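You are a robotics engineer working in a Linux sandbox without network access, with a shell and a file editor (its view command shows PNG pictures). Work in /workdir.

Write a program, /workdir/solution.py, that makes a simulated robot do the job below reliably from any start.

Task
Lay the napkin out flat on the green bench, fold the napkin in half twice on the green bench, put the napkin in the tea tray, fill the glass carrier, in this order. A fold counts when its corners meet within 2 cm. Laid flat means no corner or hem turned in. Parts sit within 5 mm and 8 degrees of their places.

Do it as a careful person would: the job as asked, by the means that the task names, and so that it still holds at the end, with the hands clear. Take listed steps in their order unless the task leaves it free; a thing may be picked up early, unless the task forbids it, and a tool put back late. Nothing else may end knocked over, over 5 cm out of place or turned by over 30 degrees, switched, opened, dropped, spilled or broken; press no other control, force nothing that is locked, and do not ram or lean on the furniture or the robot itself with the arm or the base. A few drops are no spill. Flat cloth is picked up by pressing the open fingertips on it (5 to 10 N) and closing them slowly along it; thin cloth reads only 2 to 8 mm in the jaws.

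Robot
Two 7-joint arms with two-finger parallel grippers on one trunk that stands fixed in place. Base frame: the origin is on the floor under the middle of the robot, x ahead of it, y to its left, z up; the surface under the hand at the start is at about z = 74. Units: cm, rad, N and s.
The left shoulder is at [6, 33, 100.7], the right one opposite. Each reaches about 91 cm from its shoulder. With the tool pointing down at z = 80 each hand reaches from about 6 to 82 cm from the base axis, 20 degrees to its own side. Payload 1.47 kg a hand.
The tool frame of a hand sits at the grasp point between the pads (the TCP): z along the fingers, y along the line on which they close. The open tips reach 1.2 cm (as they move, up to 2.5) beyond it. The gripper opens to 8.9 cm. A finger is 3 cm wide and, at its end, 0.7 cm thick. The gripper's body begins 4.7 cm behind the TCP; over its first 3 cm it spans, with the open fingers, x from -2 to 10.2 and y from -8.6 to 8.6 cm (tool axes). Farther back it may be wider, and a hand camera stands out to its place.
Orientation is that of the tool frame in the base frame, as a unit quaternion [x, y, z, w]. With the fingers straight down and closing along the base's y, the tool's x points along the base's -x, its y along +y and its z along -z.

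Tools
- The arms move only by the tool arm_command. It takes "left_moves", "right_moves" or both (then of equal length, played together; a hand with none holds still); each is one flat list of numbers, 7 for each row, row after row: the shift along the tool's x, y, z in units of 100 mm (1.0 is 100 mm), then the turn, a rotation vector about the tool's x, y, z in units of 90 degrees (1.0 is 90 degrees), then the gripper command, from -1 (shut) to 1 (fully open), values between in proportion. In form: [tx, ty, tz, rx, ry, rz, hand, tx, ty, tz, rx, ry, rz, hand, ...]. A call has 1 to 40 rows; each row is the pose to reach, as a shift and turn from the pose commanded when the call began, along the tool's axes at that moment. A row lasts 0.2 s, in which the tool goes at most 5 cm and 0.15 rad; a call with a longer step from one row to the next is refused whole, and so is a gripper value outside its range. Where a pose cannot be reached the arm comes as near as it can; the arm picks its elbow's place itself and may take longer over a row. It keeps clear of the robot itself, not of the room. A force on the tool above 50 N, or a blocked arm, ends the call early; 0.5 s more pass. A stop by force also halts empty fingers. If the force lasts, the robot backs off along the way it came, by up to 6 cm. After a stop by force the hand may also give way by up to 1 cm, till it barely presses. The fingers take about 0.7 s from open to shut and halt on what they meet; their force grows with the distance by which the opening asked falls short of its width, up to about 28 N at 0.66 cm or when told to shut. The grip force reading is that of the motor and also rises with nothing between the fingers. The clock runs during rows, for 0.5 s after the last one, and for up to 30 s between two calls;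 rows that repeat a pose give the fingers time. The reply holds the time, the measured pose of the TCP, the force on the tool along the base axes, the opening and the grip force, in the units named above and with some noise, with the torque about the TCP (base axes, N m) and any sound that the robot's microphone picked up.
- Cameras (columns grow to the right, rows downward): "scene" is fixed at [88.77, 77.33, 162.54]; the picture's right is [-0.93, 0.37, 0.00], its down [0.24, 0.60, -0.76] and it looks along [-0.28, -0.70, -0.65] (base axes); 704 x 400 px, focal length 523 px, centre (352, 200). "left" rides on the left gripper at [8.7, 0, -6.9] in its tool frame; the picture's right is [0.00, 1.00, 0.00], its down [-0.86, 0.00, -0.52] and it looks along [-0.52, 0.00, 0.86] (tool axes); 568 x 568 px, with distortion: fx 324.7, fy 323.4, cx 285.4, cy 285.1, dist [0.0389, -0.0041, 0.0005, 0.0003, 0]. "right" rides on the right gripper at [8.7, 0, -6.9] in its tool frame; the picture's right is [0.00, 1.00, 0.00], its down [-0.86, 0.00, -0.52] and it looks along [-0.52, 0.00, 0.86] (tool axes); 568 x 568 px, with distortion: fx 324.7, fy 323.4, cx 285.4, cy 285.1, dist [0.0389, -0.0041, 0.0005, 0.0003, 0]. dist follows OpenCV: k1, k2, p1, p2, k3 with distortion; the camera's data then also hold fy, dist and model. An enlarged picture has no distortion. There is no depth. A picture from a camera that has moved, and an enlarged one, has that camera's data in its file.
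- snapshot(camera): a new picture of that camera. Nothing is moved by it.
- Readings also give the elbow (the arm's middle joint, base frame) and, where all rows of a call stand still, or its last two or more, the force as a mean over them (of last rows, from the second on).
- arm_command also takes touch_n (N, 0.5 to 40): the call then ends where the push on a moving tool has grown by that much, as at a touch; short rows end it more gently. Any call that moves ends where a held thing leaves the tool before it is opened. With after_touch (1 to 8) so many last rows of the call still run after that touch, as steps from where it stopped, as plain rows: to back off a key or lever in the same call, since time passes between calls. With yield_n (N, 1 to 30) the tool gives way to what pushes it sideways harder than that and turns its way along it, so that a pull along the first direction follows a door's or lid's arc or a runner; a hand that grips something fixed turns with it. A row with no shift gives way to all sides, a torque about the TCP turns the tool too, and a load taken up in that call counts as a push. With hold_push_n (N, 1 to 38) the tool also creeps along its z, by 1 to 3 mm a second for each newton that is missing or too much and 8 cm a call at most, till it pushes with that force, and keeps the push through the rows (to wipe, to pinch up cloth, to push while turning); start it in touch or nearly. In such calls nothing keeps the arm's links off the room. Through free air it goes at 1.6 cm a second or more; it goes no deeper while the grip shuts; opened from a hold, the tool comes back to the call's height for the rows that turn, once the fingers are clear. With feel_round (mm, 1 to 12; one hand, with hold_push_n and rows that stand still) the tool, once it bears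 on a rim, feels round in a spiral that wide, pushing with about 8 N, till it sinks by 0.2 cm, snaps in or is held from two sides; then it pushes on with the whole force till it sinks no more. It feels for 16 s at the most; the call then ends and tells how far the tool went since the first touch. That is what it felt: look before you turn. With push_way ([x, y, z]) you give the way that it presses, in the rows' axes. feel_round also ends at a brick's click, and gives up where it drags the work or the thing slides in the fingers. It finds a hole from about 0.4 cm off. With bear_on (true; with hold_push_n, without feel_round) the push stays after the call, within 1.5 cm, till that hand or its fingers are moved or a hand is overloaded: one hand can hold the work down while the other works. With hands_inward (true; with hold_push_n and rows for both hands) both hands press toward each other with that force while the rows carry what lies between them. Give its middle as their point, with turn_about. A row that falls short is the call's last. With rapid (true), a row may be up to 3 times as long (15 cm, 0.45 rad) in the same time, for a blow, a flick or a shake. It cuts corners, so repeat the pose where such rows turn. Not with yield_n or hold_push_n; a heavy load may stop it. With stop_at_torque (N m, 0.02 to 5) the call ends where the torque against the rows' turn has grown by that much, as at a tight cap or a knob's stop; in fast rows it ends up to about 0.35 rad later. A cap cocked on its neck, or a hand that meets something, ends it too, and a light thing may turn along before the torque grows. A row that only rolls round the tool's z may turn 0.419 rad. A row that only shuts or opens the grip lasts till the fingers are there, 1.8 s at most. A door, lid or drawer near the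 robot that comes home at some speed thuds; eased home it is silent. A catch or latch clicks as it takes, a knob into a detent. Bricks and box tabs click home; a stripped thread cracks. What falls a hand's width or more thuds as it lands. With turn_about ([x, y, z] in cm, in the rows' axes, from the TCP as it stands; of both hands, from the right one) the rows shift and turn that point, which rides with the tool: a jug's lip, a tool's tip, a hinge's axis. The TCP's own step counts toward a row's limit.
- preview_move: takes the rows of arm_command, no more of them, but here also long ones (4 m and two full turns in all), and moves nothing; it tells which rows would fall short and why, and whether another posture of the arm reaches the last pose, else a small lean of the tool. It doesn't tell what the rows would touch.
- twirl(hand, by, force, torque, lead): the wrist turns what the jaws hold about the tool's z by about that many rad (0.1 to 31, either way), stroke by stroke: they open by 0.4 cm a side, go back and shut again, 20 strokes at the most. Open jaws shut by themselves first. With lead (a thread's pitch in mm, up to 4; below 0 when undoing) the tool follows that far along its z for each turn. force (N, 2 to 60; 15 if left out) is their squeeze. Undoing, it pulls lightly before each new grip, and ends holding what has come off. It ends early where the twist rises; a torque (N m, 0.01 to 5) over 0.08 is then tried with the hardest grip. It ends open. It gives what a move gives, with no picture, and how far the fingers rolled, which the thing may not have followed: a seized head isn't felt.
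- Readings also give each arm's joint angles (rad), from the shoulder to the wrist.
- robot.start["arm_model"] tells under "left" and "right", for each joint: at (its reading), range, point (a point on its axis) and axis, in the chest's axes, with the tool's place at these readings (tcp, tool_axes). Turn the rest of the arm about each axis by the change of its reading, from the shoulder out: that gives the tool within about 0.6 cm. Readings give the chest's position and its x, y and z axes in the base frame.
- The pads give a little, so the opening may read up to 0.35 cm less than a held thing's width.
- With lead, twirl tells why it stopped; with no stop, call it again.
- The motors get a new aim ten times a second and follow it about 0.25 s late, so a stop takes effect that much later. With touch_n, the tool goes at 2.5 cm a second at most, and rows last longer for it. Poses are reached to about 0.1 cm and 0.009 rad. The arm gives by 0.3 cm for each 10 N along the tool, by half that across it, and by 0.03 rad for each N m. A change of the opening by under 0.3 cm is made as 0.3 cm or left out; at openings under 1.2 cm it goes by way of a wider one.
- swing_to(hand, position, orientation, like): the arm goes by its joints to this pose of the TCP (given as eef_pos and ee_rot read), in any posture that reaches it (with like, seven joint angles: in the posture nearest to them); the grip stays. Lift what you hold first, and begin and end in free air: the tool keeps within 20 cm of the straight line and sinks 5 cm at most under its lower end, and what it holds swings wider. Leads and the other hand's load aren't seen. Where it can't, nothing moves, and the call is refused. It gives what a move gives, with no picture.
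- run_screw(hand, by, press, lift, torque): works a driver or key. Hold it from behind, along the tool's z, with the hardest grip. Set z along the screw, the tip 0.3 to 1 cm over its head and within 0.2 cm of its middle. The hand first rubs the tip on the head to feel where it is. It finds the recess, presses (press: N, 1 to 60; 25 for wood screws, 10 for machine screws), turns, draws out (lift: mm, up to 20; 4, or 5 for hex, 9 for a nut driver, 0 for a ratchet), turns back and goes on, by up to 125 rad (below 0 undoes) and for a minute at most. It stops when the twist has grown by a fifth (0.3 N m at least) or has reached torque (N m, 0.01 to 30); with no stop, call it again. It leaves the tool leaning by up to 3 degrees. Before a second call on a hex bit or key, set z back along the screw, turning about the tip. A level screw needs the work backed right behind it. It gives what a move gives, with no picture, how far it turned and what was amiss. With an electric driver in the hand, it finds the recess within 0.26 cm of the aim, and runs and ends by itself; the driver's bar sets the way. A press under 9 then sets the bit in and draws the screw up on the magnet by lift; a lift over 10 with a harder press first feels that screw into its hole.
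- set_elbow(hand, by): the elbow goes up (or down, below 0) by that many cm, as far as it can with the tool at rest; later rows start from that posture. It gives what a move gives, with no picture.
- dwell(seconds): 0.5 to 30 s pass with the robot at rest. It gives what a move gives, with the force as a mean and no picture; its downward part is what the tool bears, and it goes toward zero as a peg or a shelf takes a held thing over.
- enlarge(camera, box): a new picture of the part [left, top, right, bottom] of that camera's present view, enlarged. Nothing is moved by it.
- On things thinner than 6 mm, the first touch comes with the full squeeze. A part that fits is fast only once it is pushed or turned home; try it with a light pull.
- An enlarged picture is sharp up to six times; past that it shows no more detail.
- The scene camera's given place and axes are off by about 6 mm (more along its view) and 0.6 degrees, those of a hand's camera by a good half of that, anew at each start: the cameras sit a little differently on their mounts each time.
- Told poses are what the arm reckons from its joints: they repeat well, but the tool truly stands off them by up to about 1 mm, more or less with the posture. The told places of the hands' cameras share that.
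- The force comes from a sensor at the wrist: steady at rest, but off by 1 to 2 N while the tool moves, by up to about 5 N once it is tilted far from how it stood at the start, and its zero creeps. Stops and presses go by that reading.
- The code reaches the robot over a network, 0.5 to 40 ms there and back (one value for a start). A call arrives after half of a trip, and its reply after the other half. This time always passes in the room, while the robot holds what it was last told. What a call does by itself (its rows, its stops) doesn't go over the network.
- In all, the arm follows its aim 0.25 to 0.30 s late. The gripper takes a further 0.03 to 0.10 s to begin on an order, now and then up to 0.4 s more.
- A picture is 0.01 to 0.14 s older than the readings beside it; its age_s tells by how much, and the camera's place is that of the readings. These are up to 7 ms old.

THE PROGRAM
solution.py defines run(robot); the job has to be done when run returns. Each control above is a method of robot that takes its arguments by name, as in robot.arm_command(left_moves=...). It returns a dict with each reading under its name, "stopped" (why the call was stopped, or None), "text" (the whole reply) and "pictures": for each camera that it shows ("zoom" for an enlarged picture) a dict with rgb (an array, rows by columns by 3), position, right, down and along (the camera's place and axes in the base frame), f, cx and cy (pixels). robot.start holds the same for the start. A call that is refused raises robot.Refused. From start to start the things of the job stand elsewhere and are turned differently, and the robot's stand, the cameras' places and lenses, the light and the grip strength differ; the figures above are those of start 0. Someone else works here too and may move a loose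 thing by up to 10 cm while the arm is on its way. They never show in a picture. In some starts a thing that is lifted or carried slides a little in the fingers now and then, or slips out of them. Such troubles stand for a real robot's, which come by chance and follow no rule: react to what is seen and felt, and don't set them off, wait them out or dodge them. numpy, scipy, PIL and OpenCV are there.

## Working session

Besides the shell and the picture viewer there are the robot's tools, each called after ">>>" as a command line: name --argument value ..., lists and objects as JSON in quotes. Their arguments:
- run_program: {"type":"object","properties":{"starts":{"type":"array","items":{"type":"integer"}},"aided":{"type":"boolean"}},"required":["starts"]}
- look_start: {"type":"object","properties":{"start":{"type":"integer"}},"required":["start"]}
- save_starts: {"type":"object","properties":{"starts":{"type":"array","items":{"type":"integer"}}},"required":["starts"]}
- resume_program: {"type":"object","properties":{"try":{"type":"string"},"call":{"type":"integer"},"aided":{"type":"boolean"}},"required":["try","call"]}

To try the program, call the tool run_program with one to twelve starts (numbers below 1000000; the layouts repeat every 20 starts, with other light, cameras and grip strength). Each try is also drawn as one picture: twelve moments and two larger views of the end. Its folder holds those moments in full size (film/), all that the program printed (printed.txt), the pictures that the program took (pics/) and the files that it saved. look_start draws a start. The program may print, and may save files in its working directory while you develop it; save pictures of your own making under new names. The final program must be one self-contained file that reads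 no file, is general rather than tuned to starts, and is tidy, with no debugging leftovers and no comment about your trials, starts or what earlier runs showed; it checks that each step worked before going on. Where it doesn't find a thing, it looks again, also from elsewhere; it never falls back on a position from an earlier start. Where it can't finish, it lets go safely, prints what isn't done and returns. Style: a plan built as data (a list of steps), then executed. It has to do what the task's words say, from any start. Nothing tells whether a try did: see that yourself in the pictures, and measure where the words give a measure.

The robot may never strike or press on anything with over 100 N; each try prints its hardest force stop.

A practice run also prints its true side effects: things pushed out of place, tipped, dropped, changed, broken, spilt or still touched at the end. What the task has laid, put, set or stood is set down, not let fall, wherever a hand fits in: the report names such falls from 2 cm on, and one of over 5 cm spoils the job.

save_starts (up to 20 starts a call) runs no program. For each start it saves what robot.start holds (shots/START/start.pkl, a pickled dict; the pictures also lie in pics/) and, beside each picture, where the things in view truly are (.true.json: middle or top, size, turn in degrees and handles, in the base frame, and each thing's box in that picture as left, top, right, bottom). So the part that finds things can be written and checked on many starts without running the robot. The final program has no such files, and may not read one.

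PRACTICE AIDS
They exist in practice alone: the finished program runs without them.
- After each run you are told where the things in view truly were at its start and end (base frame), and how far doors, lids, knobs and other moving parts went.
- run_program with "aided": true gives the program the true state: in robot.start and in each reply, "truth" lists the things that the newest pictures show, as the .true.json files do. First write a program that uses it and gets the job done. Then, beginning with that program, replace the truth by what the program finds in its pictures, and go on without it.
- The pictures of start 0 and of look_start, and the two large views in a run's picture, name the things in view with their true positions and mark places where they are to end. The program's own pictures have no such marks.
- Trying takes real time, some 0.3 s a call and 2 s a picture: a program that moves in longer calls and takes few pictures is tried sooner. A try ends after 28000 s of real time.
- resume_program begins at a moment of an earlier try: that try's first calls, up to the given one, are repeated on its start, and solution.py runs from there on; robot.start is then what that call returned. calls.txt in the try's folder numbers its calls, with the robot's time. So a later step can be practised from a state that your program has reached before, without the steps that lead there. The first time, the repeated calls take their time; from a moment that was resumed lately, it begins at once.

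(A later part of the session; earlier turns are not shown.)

```bash
cd /workdir; python3 - <<'E'
import glob
for f in sorted(glob.glob('runs/080*/log.txt')):
    L=open(f).readlines()
    for i,l in enumerate(L):
        if l.split()[1:2]==['kite']:
            j=i-1
            while j>0 and L[j].split()[1] not in('holds','REMEDY'): j-=1
            if L[j].split()[1]=='holds' and L[j].split()[4]=='hem':
                print(f[5:17]); print(''.join(x[:230].rstrip()+'\n' for x in L[j:i]))
E
```

```text
080_start153
252 holds 6.54 -2.0 hem {left: ([63.97, 4.15], 0.93, (1, 0), [185., 0., -0.], 95), right: ([64.44, -28.15], 0.95, (0, 0), [177., -0., 0.], 267)} {left: 178.0, right: 177.99}
255 aim right [-0.15 0.01] [0.96]
261 lifted [0.19]
266 !! stopped in row 5 (left hand): the held thing left the tool; the commanded pose is now the [49.45 6.48 109.96 178.05 -0.23 0. 0.] [48. -31.07 109.94 177.94 0.12 0.11 0.]
266 taut 31.10 run 35 [0.0, 0.19]
266 hung call 139 truth [[52.1, -23.6, 76.3], [50.6, -42.6, 83.8], [49.8, -28.2, 106.3], [50.1, -30.3, 78.4]] 0.12 108.6
270 laid [[64.5, 1.7], [63.4, -27.1]] call 140 truth [[50.6, -28.3, 74.9], [32.5, -30.2, 74.1], [65.0, -28.2, 74.1], [38.1, -27.9, 74.2]] 0.26 77.7

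080_start153
625 holds 7.63 -2.0 hem {left: ([35.04, 5.47], 0.62, (0, 1), [264., -0., -0.], 174), right: ([67.07, 3.56], 0.95, (1, 1), [264., -0., -0.], 354)} {left: 177.99, right: 177.99}
629 aim left [0.73 -0.32] []
629 aim right [-0.06 -0.46] [0.97]
635 lifted [0.19, 0.12]

080_start154
535 holds 5.58 0.0 hem {left: ([66.21, -10.85], 0.95, (1, 0), [183., 21., 1.], 93), right: ([66.77, -44.08], 0.94, (0, 0), [190., -0., -0.], 280)} {left: 180.0, right: 179.99}
540 aim left [-0.41 -0.43] []
540 aim right [-0.62 -0.03] [0.92]
546 lifted [0.19, 0.15]
550 taut 28.49 run 34 [0.19, 0.0]
550 hung call 296 truth [[45.5, -2.7, 81.9], [46.1, -13.4, 75.8], [47.7, -15.5, 78.3], [49.3, -11.8, 106.4]] 0.12 108.8
554 laid [[64., -13.9], [63.9, -40.]] call 297 truth [[38.0, -8.1, 74.1], [25.4, -11.5, 74.1], [37.1, -11.7, 74.2], [65.0, -12.8, 74.8]] 0.38 78.2

080_start155
368 holds 4.97 178.0 hem {left: ([51.86, -3.69], 0.92, (1, 1), [196., -0., -0.], 106), right: ([61.06, -32.82], 0.91, (0, 1), [207., -0., -0.], 297)} {left: 178.0, right: 178.00}
373 aim left [-0.39 0.31] [0.96]
373 aim right [-0.01 -0.06] []
378 lifted [0.14, 0.24]

080_start155
688 holds 5.91 178.0 hem {left: ([64.38, 3.49], 0.93, (1, 1), [95., -0., 0.], 5), right: ([32.42, 3.53], 0.94, (0, 1), [78., 0., 0.], 168)} {left: 178.00, right: 178.0}
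691 aim left [-0.44 0.43] [0.92]
691 aim right [-0.54 0.13] [0.92]
696 lifted [0.17, 0.2]
702 taut 27.44 run 40 [0.17, 0.17]
702 hung call 389 truth [[49.4, -0.2, 104.2], [51.0, 0.0, 79.6], [48.7, -32.4, 81.8], [46.3, -28.6, 107.3]] 0.18 108.6
706 laid [[34.3, -0.4], [33., -25.9]] call 390 truth [[32.6, 0.4, 74.7], [63.8, -0.2, 75.1], [61.2, -32.9, 74.6], [31.2, -27.1, 74.6]] 0.92 75.9

080_start156
723 holds 3.59 174.0 hem {left: ([41.2, 9.46], 0.91, (0, 1), [175., -0., 0.], 85), right: ([37.5, -23.66], 0.92, (0, 0), [183., -0., -0.], 273)} {left: 174.0, right: 174.00}
727 aim left [-0.04 -0.01] [0.94]
727 aim right [-0.14 -0.27] [0.9]
733 lifted [0.16, 0.19]
738 !! stopped in row 4 (left hand): the held thing left the tool; the commanded pose is now the [50.87 6.23 110.03 174.16 -0.01 -0.23 0.] [46.65 -32.13 110.08 174.04 0.23 -0.01 0.]
738 taut 31.47 run 40 [0.0, 0.19]
738 hung call 411 truth [[46.2, -20.6, 74.1], [45.0, -34.6, 79.3], [45.3, -28.4, 107.4], [47.4, -39.7, 82.3]] 0.14 108.5
743 laid [[35.4, 3.1], [32.3, -26.]] call 412 truth [[54.1, -24.5, 74.1], [53.0, -32.4, 75.0], [30.5, -25.8, 74.5], [55.6, -30.0, 74.0]] 0.32 77.6

080_start159
519 holds 7.43 180.0 hem {left: ([39.2, -41.24], 0.93, (0, 1), [88., -1., -35.], 178), right: ([72.44, -39.78], 0.93, (0, 0), [272., 0., -0.], 2)} {left: 5.68e-14, right: 180.0}
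524 aim left [0.02 -0.13] [0.87]
524 aim right [0.51 -0.33] [0.9]
528 lifted [0.2, 0.15]
532 !! stopped in row 17 (right hand): the held thing left the tool; the commanded pose is now th [48.29 -18.89 110.15 0. 10.11 -12.4 0.] [48.77 -44.59 109.97 180. 0. 0. 0.]
538 !! left hand out of reach, approached as far as the arm can: row 2 (row 2: the arm is stretched; short by 5.7 cm and 0.05 rad) [35.25 -26.02 80.55 27.93 0. 0. 0.]

080_start160
560 holds 3.54 0.0 hem {left: ([48.44, -5.79], 1.0, (0, 0), [185., -0., -0.], 455), right: ([44.33, -30.22], 1.0, (0, 0), [185., 0., -0.], 275)} {left: 270.0, right: 180.00}
568 lifted [0.2]
574 taut 30.68 run 35 [0.07, 0.2]
574 hung call 298 truth [[50.1, -39.2, 79.9], [51.9, -27.1, 75.0], [49.4, -43.2, 82.8], [51.6, -31.7, 106.3]] 0.17 108.8
578 laid [[65.5, -1.3], [64.7, -30.4]] call 299 truth [[43.3, -27.3, 74.4], [48.1, -29.3, 74.1], [34.9, -33.7, 75.1], [66.7, -31.6, 74.1]] 0.37 76.7

080_start161
523 holds 11.17 180.0 hem {left: ([30.74, -0.75], 0.84, (0, 1), [180., -0., 0.], 90), right: ([30.74, -34.07], 0.95, (0, 1), [180., -0., -0.], 270)} {left: 179.99, right: 179.99}
527 aim left [-1.53 0.12] [0.95]
527 aim right [-0.01 0.37] []
531 lifted [0.16, 0.24]
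535 !! stopped in row 3 (left hand): the held thing left the tool; the commanded pose is now the [48.9 5.24 110.04 179.89 -0. -0.11 0.] [48.97 -33.88 109.98 180.34 -0.34 -0. 0.]
535 taut 29.63 run 40 [0.0, 0.24]
535 hung call 304 truth [[50.0, -51.7, 87.0], [44.2, -33.5, 104.7], [45.5, -36.7, 90.9], [56.8, -32.3, 74.0]] 0.18 108.6
540 laid [[33.7, -0.6], [33.8, -28.]] call 305 truth [[59.7, -30.7, 74.1], [32.0, -26.9, 74.1], [49.3, -30.7, 74.1], [68.8, -17.8, 74.4]] 0.41 77.7

080_start161
702 holds 3.70 180.0 hem {left: ([40.54, -11.45], 0.93, (1, 0), [235., -0., -0.], 145), right: ([65.62, -32.5], 0.94, (1, 1), [230., 0., -0.], 320)} {left: 180.00, right: 180.0}
706 aim left [0.04 0.03] [0.91]
710 lifted [0.19]
716 taut 28.76 run 40 [0.03, 0.24]
716 hung call 403 truth [[47.5, -28.1, 107.5], [47.7, -39.6, 84.1], [49.5, -17.4, 74.1], [50.1, -29.9, 77.7]] 0.15 108.7
721 laid [[33.9, -0.5], [33.8, -27.2]] call 404 truth [[32.6, -27.2, 74.8], [59.8, -32.8, 74.9], [53.8, -22.6, 74.0], [60.8, -26.5, 74.1]] 0.29 79.0

080_start162
406 holds 8.28 180.0 hem {left: ([67.75, 5.08], 0.97, (1, 1), [87., 0., 0.], 357), right: ([34.45, 6.6], 0.93, (0, 1), [168., -0., 0.], 78)} {left: 180.0, right: 265.23}
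409 aim left [0.06 0.16] [0.98]
409 aim right [0.17 -0.03] [0.97]
415 lifted [0.12, 0.2]
417 !! stopped in row 8 (left hand): the held thing left the tool; the commanded pose is now the [47.59 0.45 108.79 180. 0. 0. 0.] [49.91 -27.07 108.79 265.24 0. 0. 0.]
```

```bash
cd /workdir; ls runs/080_start159/d*.jpg | head -60 | xargs -n1 basename | tr '\n' ' '; cat dev/mm.py; python3 dev/mm.py 4 400 'runs/080_start159/d0[4-9]*top.jpg' 'runs/080_start159/d1[0-9]*.jpg'
```

```text
d01_top.jpg d02_aim.jpg d03_top.jpg d04_top.jpg d05_aim.jpg d06_top.jpg d07_top.jpg d08_top.jpg d09_aim.jpg d10_aim.jpg d11_top.jpg d12_top.jpg d13_top.jpg d14_aim.jpg d15_aim.jpg d16_top.jpg d17_top.jpg d18_top.jpg d19_aim.jpg d20_aim.jpg d21_top.jpg d22_top.jpg d23_top.jpg d24_aim.jpg d25_aim.jpg d26_top.jpg d27_top.jpg d28_top.jpg d29_aim.jpg d30_aim.jpg d31_top.jpg d32_aim.jpg d33_top.jpg d34_top.jpg d35_top.jpg d36_aim.jpg d37_aim.jpg d38_top.jpg d39_top.jpg d40_top.jpg d41_aim.jpg d42_aim.jpg d43_top.jpg d44_top.jpg d45_aim.jpg d46_top.jpg d47_aim.jpg d48_top.jpg d49_aim.jpg d50_top.jpg d51_aim.jpg d52_top.jpg d53_aim.jpg d54_top.jpg d55_top.jpg d56_aim.jpg d57_top.jpg d58_aim.jpg d59_top.jpg d60_aim.jpg import sys,glob,cv2,numpy as np
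# mm.py cols width patterns...
cols,w=int(sys.argv[1]),int(sys.argv[2]); ims=[]
for p in sys.argv[3:]:
    part=[cv2.resize(cv2.imread(f),(w,w),interpolation=cv2.INTER_AREA) for f in sorted(glob.glob(p))]
    ims+=part+[np.zeros((w,w,3),np.uint8)]*(-len(part)%cols)
cv2.imwrite('/workdir/viz/a.jpg',np.vstack([np.hstack(ims[i:i+cols]) for i in range(0,len(ims),cols)]))
```

```bash
cd /workdir; python3 dev/mm.py 3 560 'runs/080_start159/d0[678]_top.jpg' 'runs/080_start159/d{11,12,13}_top.jpg' 2>/dev/null || true; python3 dev/mm.py 3 560 'runs/080_start159/d0[678]_top.jpg' 'runs/080_start159/d[12][16]_top.jpg'; grep -E "worst|wipe|bulge" runs/080_start159/log.txt | head -20 | cut -c1-200
```

```text
155 worst [65.05 -17.35] 2.02 True
155 bulge [0.86 -0.69] [2.89 0.46]
155 wipe right [62.32 -20.03 75.69 134.45 -0. 0. 7.65] 44.45
169 worst [65.13 -16.84] 1.72 True
169 bulge [0.93 -0.62] [2.89 0.46]
169 wipe right [62.63 -19.33 75.87 134.97 -0. 0. 7.05] 44.96
181 worst [65.49 -16.54] 1.65 True
181 bulge [0.91 -0.65] [2.89 0.46]
212 worst [64.95 -14.93] 1.95 True
212 bulge [0.89 -0.66] [2.89 0.46]
212 wipe right [62.33 -17.62 75.74 135.82 -0. 0. 7.51] 45.81
224 worst [66.61 -13.01] 1.90 True
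224 bulge [0.94 -0.62] [2.89 0.46]
224 wipe right [64.19 -15.83 75.88 136.16 -5.05 4.85 7.41] 46.15
236 worst [68.42 -11.25] 1.93 True
236 bulge [0.93 -0.66] [2.89 0.46]
265 worst [62.81 -17.79] 1.92 True
265 bulge [0.76 -0.68] [2.89 0.46]
265 wipe right [60.3 -20.54 75.76 137.68 -0. 0. 7.46] 47.67
277 worst [65.08 -15.14] 1.95 True
```

View /workdir/viz/a.jpg

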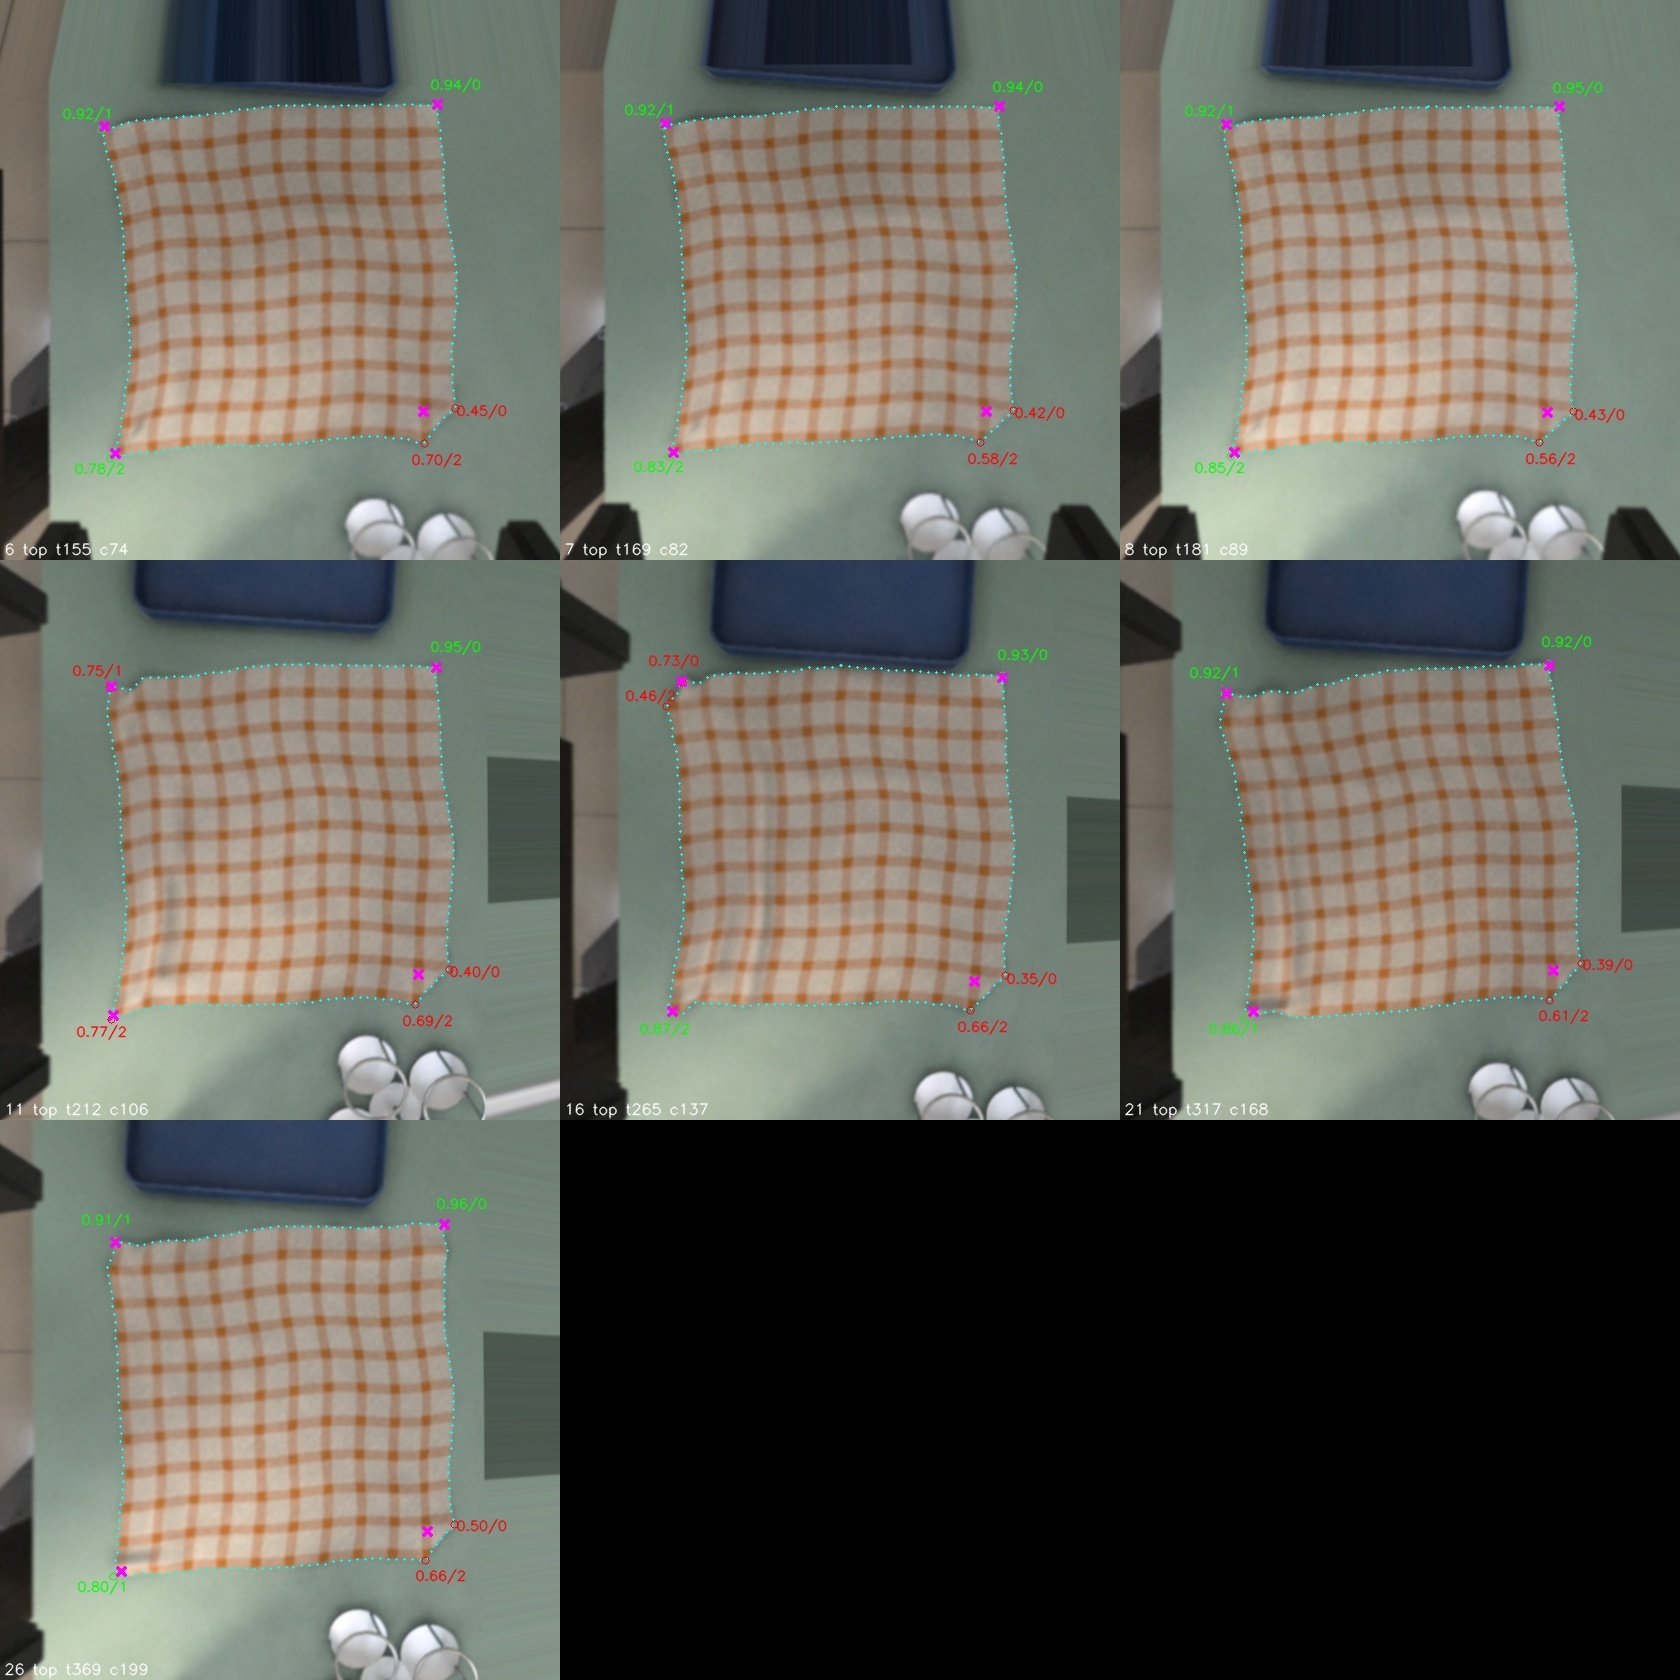

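```bash
cd /workdir; python3 - <<'E'
import glob,ast,re,collections
import numpy as np
rows=[]; T=[]
for f in sorted(glob.glob('runs/080*/log.txt')+glob.glob('runs/07[467]*/log.txt')):
    L=open(f).readlines(); last=None
    for i,l in enumerate(L):
        w=l.split()
        if w[1:2]==['holds']: last=l; lifted=None
        if w[1:2]==['lifted'] and last and 'left:' in last and 'right:' in last:
            W=ast.literal_eval(l.split('lifted ')[1])
            if len(W)<2 or min(W)<=0.1: continue
            j=i+1; ok=None; taut=None
            while j<len(L) and L[j].split()[1] not in('seen','holds','FLAT','lifted','hung' if 'way' in L[j] else ''):
                if L[j].split()[1]=='taut': taut=float(L[j].split()[2])
                if L[j].split()[1]=='kite': ok=False
                if L[j].split()[1]=='ironed' and ok is None: ok=True
                j+=1
            if ok is not None: rows.append((min(W),ok,last.split()[4],taut))
            last=None
c=collections.Counter((w,ok) for w,ok,k,t in rows)
for w in sorted({r[0] for r in rows}): print(w,'ok',c[w,True],'slip',c[w,False])
print(np.percentile([t for w,ok,k,t in rows if k=='hem' and ok and t],[0,5,25,50,75,95,100]))
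E
grep -h "holds" runs/080_start154/log.txt | head -3 | cut -c1-200;  grep FLAT runs/080*/log.txt | cut -c1-150 | head -8; grep -E "worst|wipe" runs/080_start15[47]/log.txt | cut -c1-120 | head -50
```

```text
0.12 ok 2 slip 2
0.13 ok 2 slip 0
0.14 ok 0 slip 1
0.15 ok 21 slip 2
0.16 ok 48 slip 2
0.17 ok 32 slip 2
0.19 ok 20 slip 0
0.2 ok 56 slip 2
0.21 ok 7 slip 0
0.23 ok 14 slip 0
0.24 ok 6 slip 0
0.25 ok 1 slip 0
0.28 ok 1 slip 0
0.29 ok 1 slip 0
0.32 ok 1 slip 0
[18.72   23.3275 25.9625 27.22   27.8375 29.461  38.45  ]
82 holds 30.55 None any {right: ([32.37, -35.44], 0.93, (0, 1), [65., 0., 0.], 155)} None
100 holds 8.51 180.0 hem {left: ([49.51, -19.94], 0.95, (1, 1), [168., 7., -1.], 78), right: ([30.97, -38.34], 0.93, (0, 1), [74., 0., -0.], 164)} {left: 179.99, right: 91.73}
112 holds 15.41 180.0 hem {left: ([48.6, -20.66], 0.91, (1, 1), [167., 7., -2.], 77), right: ([31.06, -38.36], 0.93, (0, 1), [74., 0., 0.], 164)} {left: 180.00, right: 91.73}
runs/080_start153/log.txt:483 FLAT 0 [[33.8, 6.3, 74.1], [29.9, -27.0, 74.1], [63.3, -30.9, 74.1], [67.1, 2.4, 74.7]]
runs/080_start154/log.txt:188 FLAT 0 [[32.9, -8.9, 74.2], [31.2, -42.3, 74.1], [64.5, -44.0, 74.2], [66.7, -10.4, 74.1]]
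runs/080_start155/log.txt:548 FLAT 0 [[34.9, 4.5, 74.3], [67.9, -0.8, 74.5], [62.4, -33.8, 74.1], [29.6, -27.4, 74.1]]
runs/080_start156/log.txt:479 FLAT 0 [[35.2, 7.0, 74.1], [30.7, -26.5, 74.1], [64.0, -30.9, 74.2], [68.5, 2.4, 74.1]]
runs/080_start157/log.txt:805 FLAT 0 [[64.9, -29.0, 74.1], [67.8, 4.1, 74.7], [34.8, 7.5, 74.6], [31.4, -26.2, 74.1]]
runs/080_start158/log.txt:487 FLAT 0 [[32.2, 2.1, 74.4], [66.0, 3.9, 74.1], [67.4, -29.9, 74.1], [33.9, -31.4, 74.3]]
runs/080_start158/log.txt:598 FLAT 0 [[34.3, 2.3, 74.2], [68.0, 0.6, 74.4], [66.0, -32.6, 74.1], [33.0, -30.9, 74.2]]
runs/080_start160/log.txt:267 FLAT 0 [[32.6, 0.9, 74.1], [33.3, -32.2, 75.0], [66.5, -31.2, 74.1], [66.0, 2.3, 74.4]]
runs/080_start154/log.txt:142 worst [64.22 -44.4] 0.04 True
runs/080_start154/log.txt:172 worst [65.21 -44.84] 0.07 True
runs/080_start154/log.txt:188 worst [65.09 -44.38] 0.05 True
runs/080_start154/log.txt:714 worst [33.94 -45.13] 2.43 True
runs/080_start154/log.txt:714 wipe right [36.88 -42.08 75.37 136.12 -0. 0. 8.48] -133.87
runs/080_start154/log.txt:725 worst [28.95 -50.19] 2.31 True
runs/080_start154/log.txt:727 worst [61.72 -49.33] 1.09 False
runs/080_start154/log.txt:757 worst [35.21 -41.78] 2.46 True
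runs/080_start154/log.txt:757 wipe right [38.13 -38.68 75.35 136.61 -0. 0. 8.52] -133.38
runs/080_start154/log.txt:768 worst [30.5 -46.77] 2.38 True
runs/080_start154/log.txt:768 wipe right [33.36 -43.72 75.41 136.72 -0. 0. 8.36] -133.27
runs/080_start154/log.txt:812 worst [33.58 -40.41] 2.35 True
runs/080_start157/log.txt:366 worst [67.76 1.68] 1.70 True
runs/080_start157/log.txt:398 worst [66.5 -29.04] 1.85 True
runs/080_start157/log.txt:429 worst [32.67 -27.4] 1.80 True
runs/080_start157/log.txt:429 wipe right [35.41 -25.07 75.83 130.24 -0. 0. 7.2] -139.76
runs/080_start157/log.txt:441 worst [29.35 -30.06] 1.71 True
runs/080_start157/log.txt:441 wipe right [31.99 -27.73 75.87 131.43 -0. 0. 7.03] -138.57
runs/080_start157/log.txt:454 worst [27.69 2.41] 2.13 True
runs/080_start157/log.txt:503 worst [34.95 5.41] 1.85 True
runs/080_start157/log.txt:523 worst [35.52 6.57] 1.51 True
runs/080_start157/log.txt:583 worst [67.17 -29.52] 2.21 True
runs/080_start157/log.txt:583 wipe right [64.15 -26.88 75.54 228.87 -0. -0. 8.03] -41.12
runs/080_start157/log.txt:594 worst [71.7 -33.08] 2.71 True
runs/080_start157/log.txt:594 wipe right [68.49 -30. 75.2 226.16 -0. -0. 8.9] -43.83
runs/080_start157/log.txt:637 worst [66.45 -29.86] 2.65 True
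runs/080_start157/log.txt:637 wipe right [63.23 -26.79 75.2 226.49 -0. -0. 8.9] -43.50
runs/080_start157/log.txt:649 worst [70.87 -34.09] 2.78 True
runs/080_start157/log.txt:649 wipe right [67.83 -30.83 75.2 222.99 -0. -0. 8.9] -47.01
runs/080_start157/log.txt:764 worst [65.07 -28.75] 0.16 True
runs/080_start157/log.txt:789 worst [33.74 7.17] 0.02 True
runs/080_start157/log.txt:805 worst [34.21 7.03] -0.00 True
```

```bash
cd /workdir; cat dev/x24.py; cat dev/mkrs.py; cat dev/rs.py | head -30; sed -n 70,78p runs/080_start159/calls.txt
```

```text
MARG={143:[2.89,0.46]}
V=dict(first=7.0,G=8.9,at_fold=2.4,at_hems=1.8,alternate=False,lead=0.1,trail=45)
def ratchet(F,holds):
    arms=F.arms; fi=F.fingers
    down=fi.touch_down({h:k.pose for h,k in holds.items()},0.25)
    arms.move(*({h:holds[h].raking(p,p.grip-share*V['first']) for h,p in down.items()} for share in (0,0,0,0.2,0.4,0.6,0.8,1,1)),hold_push_n=9)
    trace_gaps('   stroke1 %s'%[(arms.width(h),arms.force(h)[2]) for h in holds])
    for hands in ([['right'],['left']] if V['alternate'] else [HANDS]):
        arms.move({h:arms.pose(h).raised(1.2) for h in hands})
        arms.move({**{h:holds[h].pose.raised(1.2) for h in hands},'rows':3},{**{h:holds[h].pose.raised(0.1) for h in hands},'step':0.5})
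        trace_gaps('   reopened %s'%[(arms.width(h),arms.force(h)[2]) for h in holds])
    down={h:arms.pose(h) for h in holds}
    arms.move(*({h:holds[h].raking(p,between(p.grip,1.8,share)) for h,p in down.items()} for share in (0,0,0,0.1,0.2,0.3,0.45,0.6,0.8,1,1)),hold_push_n=9)
    trace_gaps("   gathered %s" % [(arms.width(h), arms.force(h)[2]) for h in holds])
    arms.move({hand: arms.pose(hand).raised(0.5 + 0.03 * arms.force(hand)[2]) for hand in holds})
    arms.move({hand: arms.pose(hand).but(grip=0.0).over(0.4) for hand in holds})
    trace_gaps("   shut %s" % [arms.width(h) for h in holds])
    shot(arms,'right','shut'); shot(arms,'left','shut')
    return fi.still_held(holds)
def run(robot):
    global GATHER,LEAD
    v=int(os.getcwd().split('start')[-1])
    arms,b=restore(robot); S=Spreader(arms,b); F=Folder(arms,b,S)
    C=own(); order=[(C[:,:2]-C[:,:2].mean(0))@np.array(w) for w in ((0,1),(0,-1))]
    trace('EXP',V,'shift1: 0 shift2: 0')
    F.folds=1; F.ahead=0.0; F.margins=np.array(MARG[v]); F.look()
    GATHER=V['G']; Hold.pleat=property(lambda s:(s.pose.grip+V['first']-1.2)/2)
    F.fingers.gather=lambda holds:ratchet(F,holds)
    F.fold_again(); F.look()
# mkrs.py RUN_startS ... : writes dev/rs.py with the bench state of those runs
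import sys,re
out={}
for name in sys.argv[1:]:
    L=[l for l in open(f'/workdir/runs/{name}/log.txt') if ' stock ' in l][-1]
    n=[float(v) for v in re.findall(r'-?\d+\.?\d*',L.split('stock')[1])]
    out[int(name.split('start')[1])]=n
open('/workdir/dev/rs.py','w').write('STOCK=%r\n'%out+'''
import os
def ticket():
    for i in range(999):
        try: os.close(os.open('/tmp/ticket_%d'%i,os.O_CREAT|os.O_EXCL)); return i
        except FileExistsError: pass
def restore(robot):
    robot=Spy(robot); arms=Arms(robot); b=Bench(arms); n=np.array(STOCK[int(os.getcwd().split('start')[-1])])
    arms.mounts={'left':n[:6],'right':n[6:12]}; b.tray=n[13:16]; b.carrier=n[16:19]; b.glasses=list(n[19:27].reshape(4,2)); b.front=n[-1]; b.known=True
    b.napkin=np.array(truth()[0]['centre'][:2]); arms.aside['right']=b.tray[1]-4
    return arms,b
def shot(arms,hand,tag):
    save(np.ascontiguousarray(arms.look(hand).picture['rgb'][...,::-1]),'s_'+tag)
def zoom(arms,tag,at,half=60):
    c=View(arms.robot.snapshot(camera='scene')['pictures']['scene']).pixels(at).astype(int)
    im=arms.robot.enlarge(camera='scene',box=[int(v) for v in (c[0]-half,c[1]-half,c[0]+half,c[1]+half)])['pictures']['zoom']['rgb']
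    save(np.ascontiguousarray(im[...,::-1]),'s_'+tag)
''')
STOCK={143: [-0.14, 0.15, -0.65, -0.16, 0.1, 0.03, -0.17, -0.37, -0.13, 0.08, 0.11, -0.38, 0.03, 41.88, -53.64, 5.16, 52.0, 7.28, 4.88, 36.76, 4.69, 28.49, 3.25, 39.44, 14.66, 27.86, 12.71, 19.14], 144: [0.28, -0.14, 0.21, -0.22, -0.04, 0.12, 0.51, -0.34, 0.93, -0.18, -0.25, 0.14, 0.05, 48.76, -57.61, -6.2, 56.33, 4.73, -33.59, 40.47, 0.48, 32.59, 2.25, 42.47, 9.71, 33.74, 9.12, 24.64], 147: [0.54, 0.09, -0.25, 0.21, -0.18, 0.15, 0.43, 0.26, -0.44, -0.07, 0.03, 0.67, 0.02, 42.05, -59.94, -15.53, 49.41, 2.27, -8.86, 26.61, -7.01, 35.71, 3.17, 27.17, 3.53, 44.26, 17.71, 19.14]}

import os
def ticket():
    for i in range(999):
        try: os.close(os.open('/tmp/ticket_%d'%i,os.O_CREAT|os.O_EXCL)); return i
        except FileExistsError: pass
def restore(robot):
    robot=Spy(robot); arms=Arms(robot); b=Bench(arms); n=np.array(STOCK[int(os.getcwd().split('start')[-1])])
    arms.mounts={'left':n[:6],'right':n[6:12]}; b.tray=n[13:16]; b.carrier=n[16:19]; b.glasses=list(n[19:27].reshape(4,2)); b.front=n[-1]; b.known=True
    b.napkin=np.array(truth()[0]['centre'][:2]); arms.aside['right']=b.tray[1]-4
    return arms,b
def shot(arms,hand,tag):
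    save(np.ascontiguousarray(arms.look(hand).picture['rgb'][...,::-1]),'s_'+tag)
def zoom(arms,tag,at,half=60):
    c=View(arms.robot.snapshot(camera='scene')['pictures']['scene']).pixels(at).astype(int)
    im=arms.robot.enlarge(camera='scene',box=[int(v) for v in (c[0]-half,c[1]-half,c[0]+half,c[1]+half)])['pictures']['zoom']['rgb']
    save(np.ascontiguousarray(im[...,::-1]),'s_'+tag)
70 149.9 s arm_command
71 151.7 s arm_command
72 152.7 s arm_command
73 154.9 s arm_command
74 154.9 s snapshot
75 158.7 s swing_to
76 160.8 s arm_command
77 162.2 s arm_command
78 165.3 s arm_command
```

```bash
cd /workdir && ls parts dev && wc -l parts/* && cat parts/pb_plan.py && cat dev/x25.py && cat dev/exp.py dev/build.py
```

```text
dev:
a8.py
a9.py
b8.py
build.py
c8.py
chain.py
dbg.py
draw.py
e1.py
e2.py
e3.py
e4.py
e5.py
e6.py
e7.py
ed.py
exp.py
f1.py
f2.py
f3.py
f4.py
f5.py
f6.py
f9.py
g1.py
g2.py
g3.py
g4.py
g5.py
g6.py
g7.py
g8.py
g9.py
h9.py
k1.py
k2.py
last.sh
load.py
lv.py
mkrs.py
mm.py
mock.py
mont.py
opt.py
opt2.py
pick.py
pick2.py
r0.py
r1.py
r10.py
r11.py
r2.py
r20.py
r3.py
r4.py
r4lib.py
r5.py
r6.py
r7.py
r8.py
r9.py
room.py
rs.py
s2.py
s91.py
sheet.py
short.py
ss.py
stock.py
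t1.py
t10.py
t11.py
t12.py
t13.py
t14.py
t15.py
t16.py
t2.py
t3.py
t4.py
t5.py
t6.py
t7.py
t8.py
t9.py
u1.py
vx.py
w1.py
w2.py
w3.py
w4.py
w5.py
w6.py
w7.py
w8.py
x1.py
x10.py
x2.py
x20.py
x21.py
x22.py
x23.py
x24.py
x25.py
x3.py
x4.py
x5.py
x6.py
x7.py
x8.py
x9.py
xl.py
xlib.py
xm.py

parts:
p1_geometry.py
p2_view.py
p3_cloth.py
p4_things.py
p5_arms.py
p6_bench.py
p7_pinch.py
p8_napkin.py
p9_fold.py
pa_glasses.py
pb_plan.py
    90 parts/p1_geometry.py
    90 parts/p2_view.py
   254 parts/p3_cloth.py
   160 parts/p4_things.py
   341 parts/p5_arms.py
   190 parts/p6_bench.py
   205 parts/p7_pinch.py
   388 parts/p8_napkin.py
   255 parts/p9_fold.py
   173 parts/pa_glasses.py
    64 parts/pb_plan.py
  2210 total
# ---------------------------------------------------------------- the plan
@dataclass
class Step:
    """A part of the job. Its check returns what is amiss, if anything."""
    name: str
    act: object
    check: object = None
    back_to: str = None     # the step to begin again with when it goes wrong; by default itself
    tries: int = 3
    undo: object = None     # what is done first if its check finds something amiss


def make_plan(spreader, folder, loader):
    room = "make room for the napkin"
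    return [Step(room, loader.make_room),
            Step("lay the napkin out flat", spreader.lay_flat, None, room),
            Step("fold the napkin in half", folder.fold_once, folder.check_strip, room, 10, folder.open_strip),
            Step("fold the napkin in half again", folder.fold_again, folder.check_stack, room, 10, folder.open_stack),
            Step("put the napkin in the tray", folder.put_in_tray, folder.check_stack, room, 6, folder.open_stack),
            *(Step(f"stand glass {number} in the carrier", loader.load_glass) for number in (1, 2, 3, 4))]


def execute(plan, bench, let_go):
    """Do the steps in order, going back where one fails. Returns what is not done."""
    names, amiss, index = [step.name for step in plan], {}, 0
    while index < len(plan):
        step = plan[index]
        try:
            if not bench.known:
                bench.survey()
            step.act()
            amiss[step.name], stuck = step.check and step.check(), False
            if amiss[step.name] and step.undo and step.tries > 1:
                step.undo()
        except (Failure, bench.arms.robot.Refused) as failure:
            amiss[step.name], stuck = str(failure), True
            let_go()
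            bench.known &= not isinstance(failure, Moved)
        print(f"{step.name}: {amiss[step.name] or 'done'}")
        trace("STEP", step.name, ":", amiss[step.name])  # DBG
        step.tries -= bool(amiss[step.name])
        if DBG["t"] > EXP["until"] and index < 5: step.tries = 0  # DBG
        if amiss[step.name] and step.tries > 0:
            index = names.index(step.back_to or step.name)
        elif stuck:
            break
        else:
            index += 1
    return [name for name in names[:index] if amiss[name]] + names[index:]


def run(robot):
    arms = Arms(robot)
    bench = Bench(arms)
    spreader, loader = Spreader(arms, bench), Loader(arms, bench)

    def let_go():
        loader.give_up()
        spreader.fingers.give_up()

    undone = execute(make_plan(spreader, Folder(arms, bench, spreader), loader), bench, let_go)
    for hand in HANDS:
        arms.park(hand)
    print("Not done: " + "; ".join(undone) if undone else "The job is done.")
def gap_now(n):
    C=own(); return np.sort(norm(C[:,None]-C)[np.triu_indices(4,1)])[n]
def run(robot):
    v=int(os.getcwd().split('start')[-1]); robot=Spy(robot); rnd=random.Random(v); EXP['until']=800; k=v
    arms=Arms(robot); bench=Bench(arms); S=Spreader(arms,bench); F=Folder(arms,bench,S); L=Loader(arms,bench); fails=0
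    while fails<8 and DBG['t']<EXP['until']:
        try:
            if not bench.known: bench.survey()
            EXP.update(alpha=6*(k%2),beta=12*(k//2%2),hems=rnd.choice((1.9,2.5)),ins=rnd.choice((2.1,2.6)),yaw1=rnd.choice((-5,0,5))); trace('EXP',EXP)
            L.make_room(); F.lay_out(); trace('DONE lay_flat'); trace('FLAT',0,own().tolist())
            F.fold_once(); F.look(); trace('EST strip',F.gap(),gap_now(1))
            if gap_now(1)>1.6 and DBG['t']<EXP['until']-130: trace('UNFOLD strip'); continue
            k+=1; F.fold_again(); F.look(); trace('EST stack',F.gap(),gap_now(5))
            if gap_now(5)<2.3:
                F.put_in_tray(); F.look(); trace('EST tray',F.gap(),gap_now(5))
            if DBG['t']>EXP['until']-150: break
            trace('UNFOLD stack')
        except Failure as e:
            trace('FAIL',e); fails+=1; L.give_up(); S.fingers.give_up(); S.held={}
            if isinstance(e,Moved): bench.known=False
        except Exception as e:
            import traceback; trace('FAIL EXC',traceback.format_exc()); fails+=3; S.fingers.give_up(); S.held={}
import os,random
EXP=dict(until=1e9,alpha=0,beta=0,hems=2.1,ins=2.5,yaw1=0)
import sys,glob,re
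# build.py final | build.py dev [extra.py]
src=''.join(open(f).read() for f in sorted(glob.glob('/workdir/parts/p*.py')))
if sys.argv[1]=='final':
    src='\n'.join(l for l in src.split('\n') if not l.endswith('# DBG')).rstrip()+'\n'
else:
    src+=open('/workdir/dev/draw.py').read()+open('/workdir/dev/dbg.py').read()+''.join(open(f).read() for f in sys.argv[2:])
compile(src,'s','exec'); open('/workdir/solution.py','w').write(src); print(len(src.split('\n')),'lines')
```

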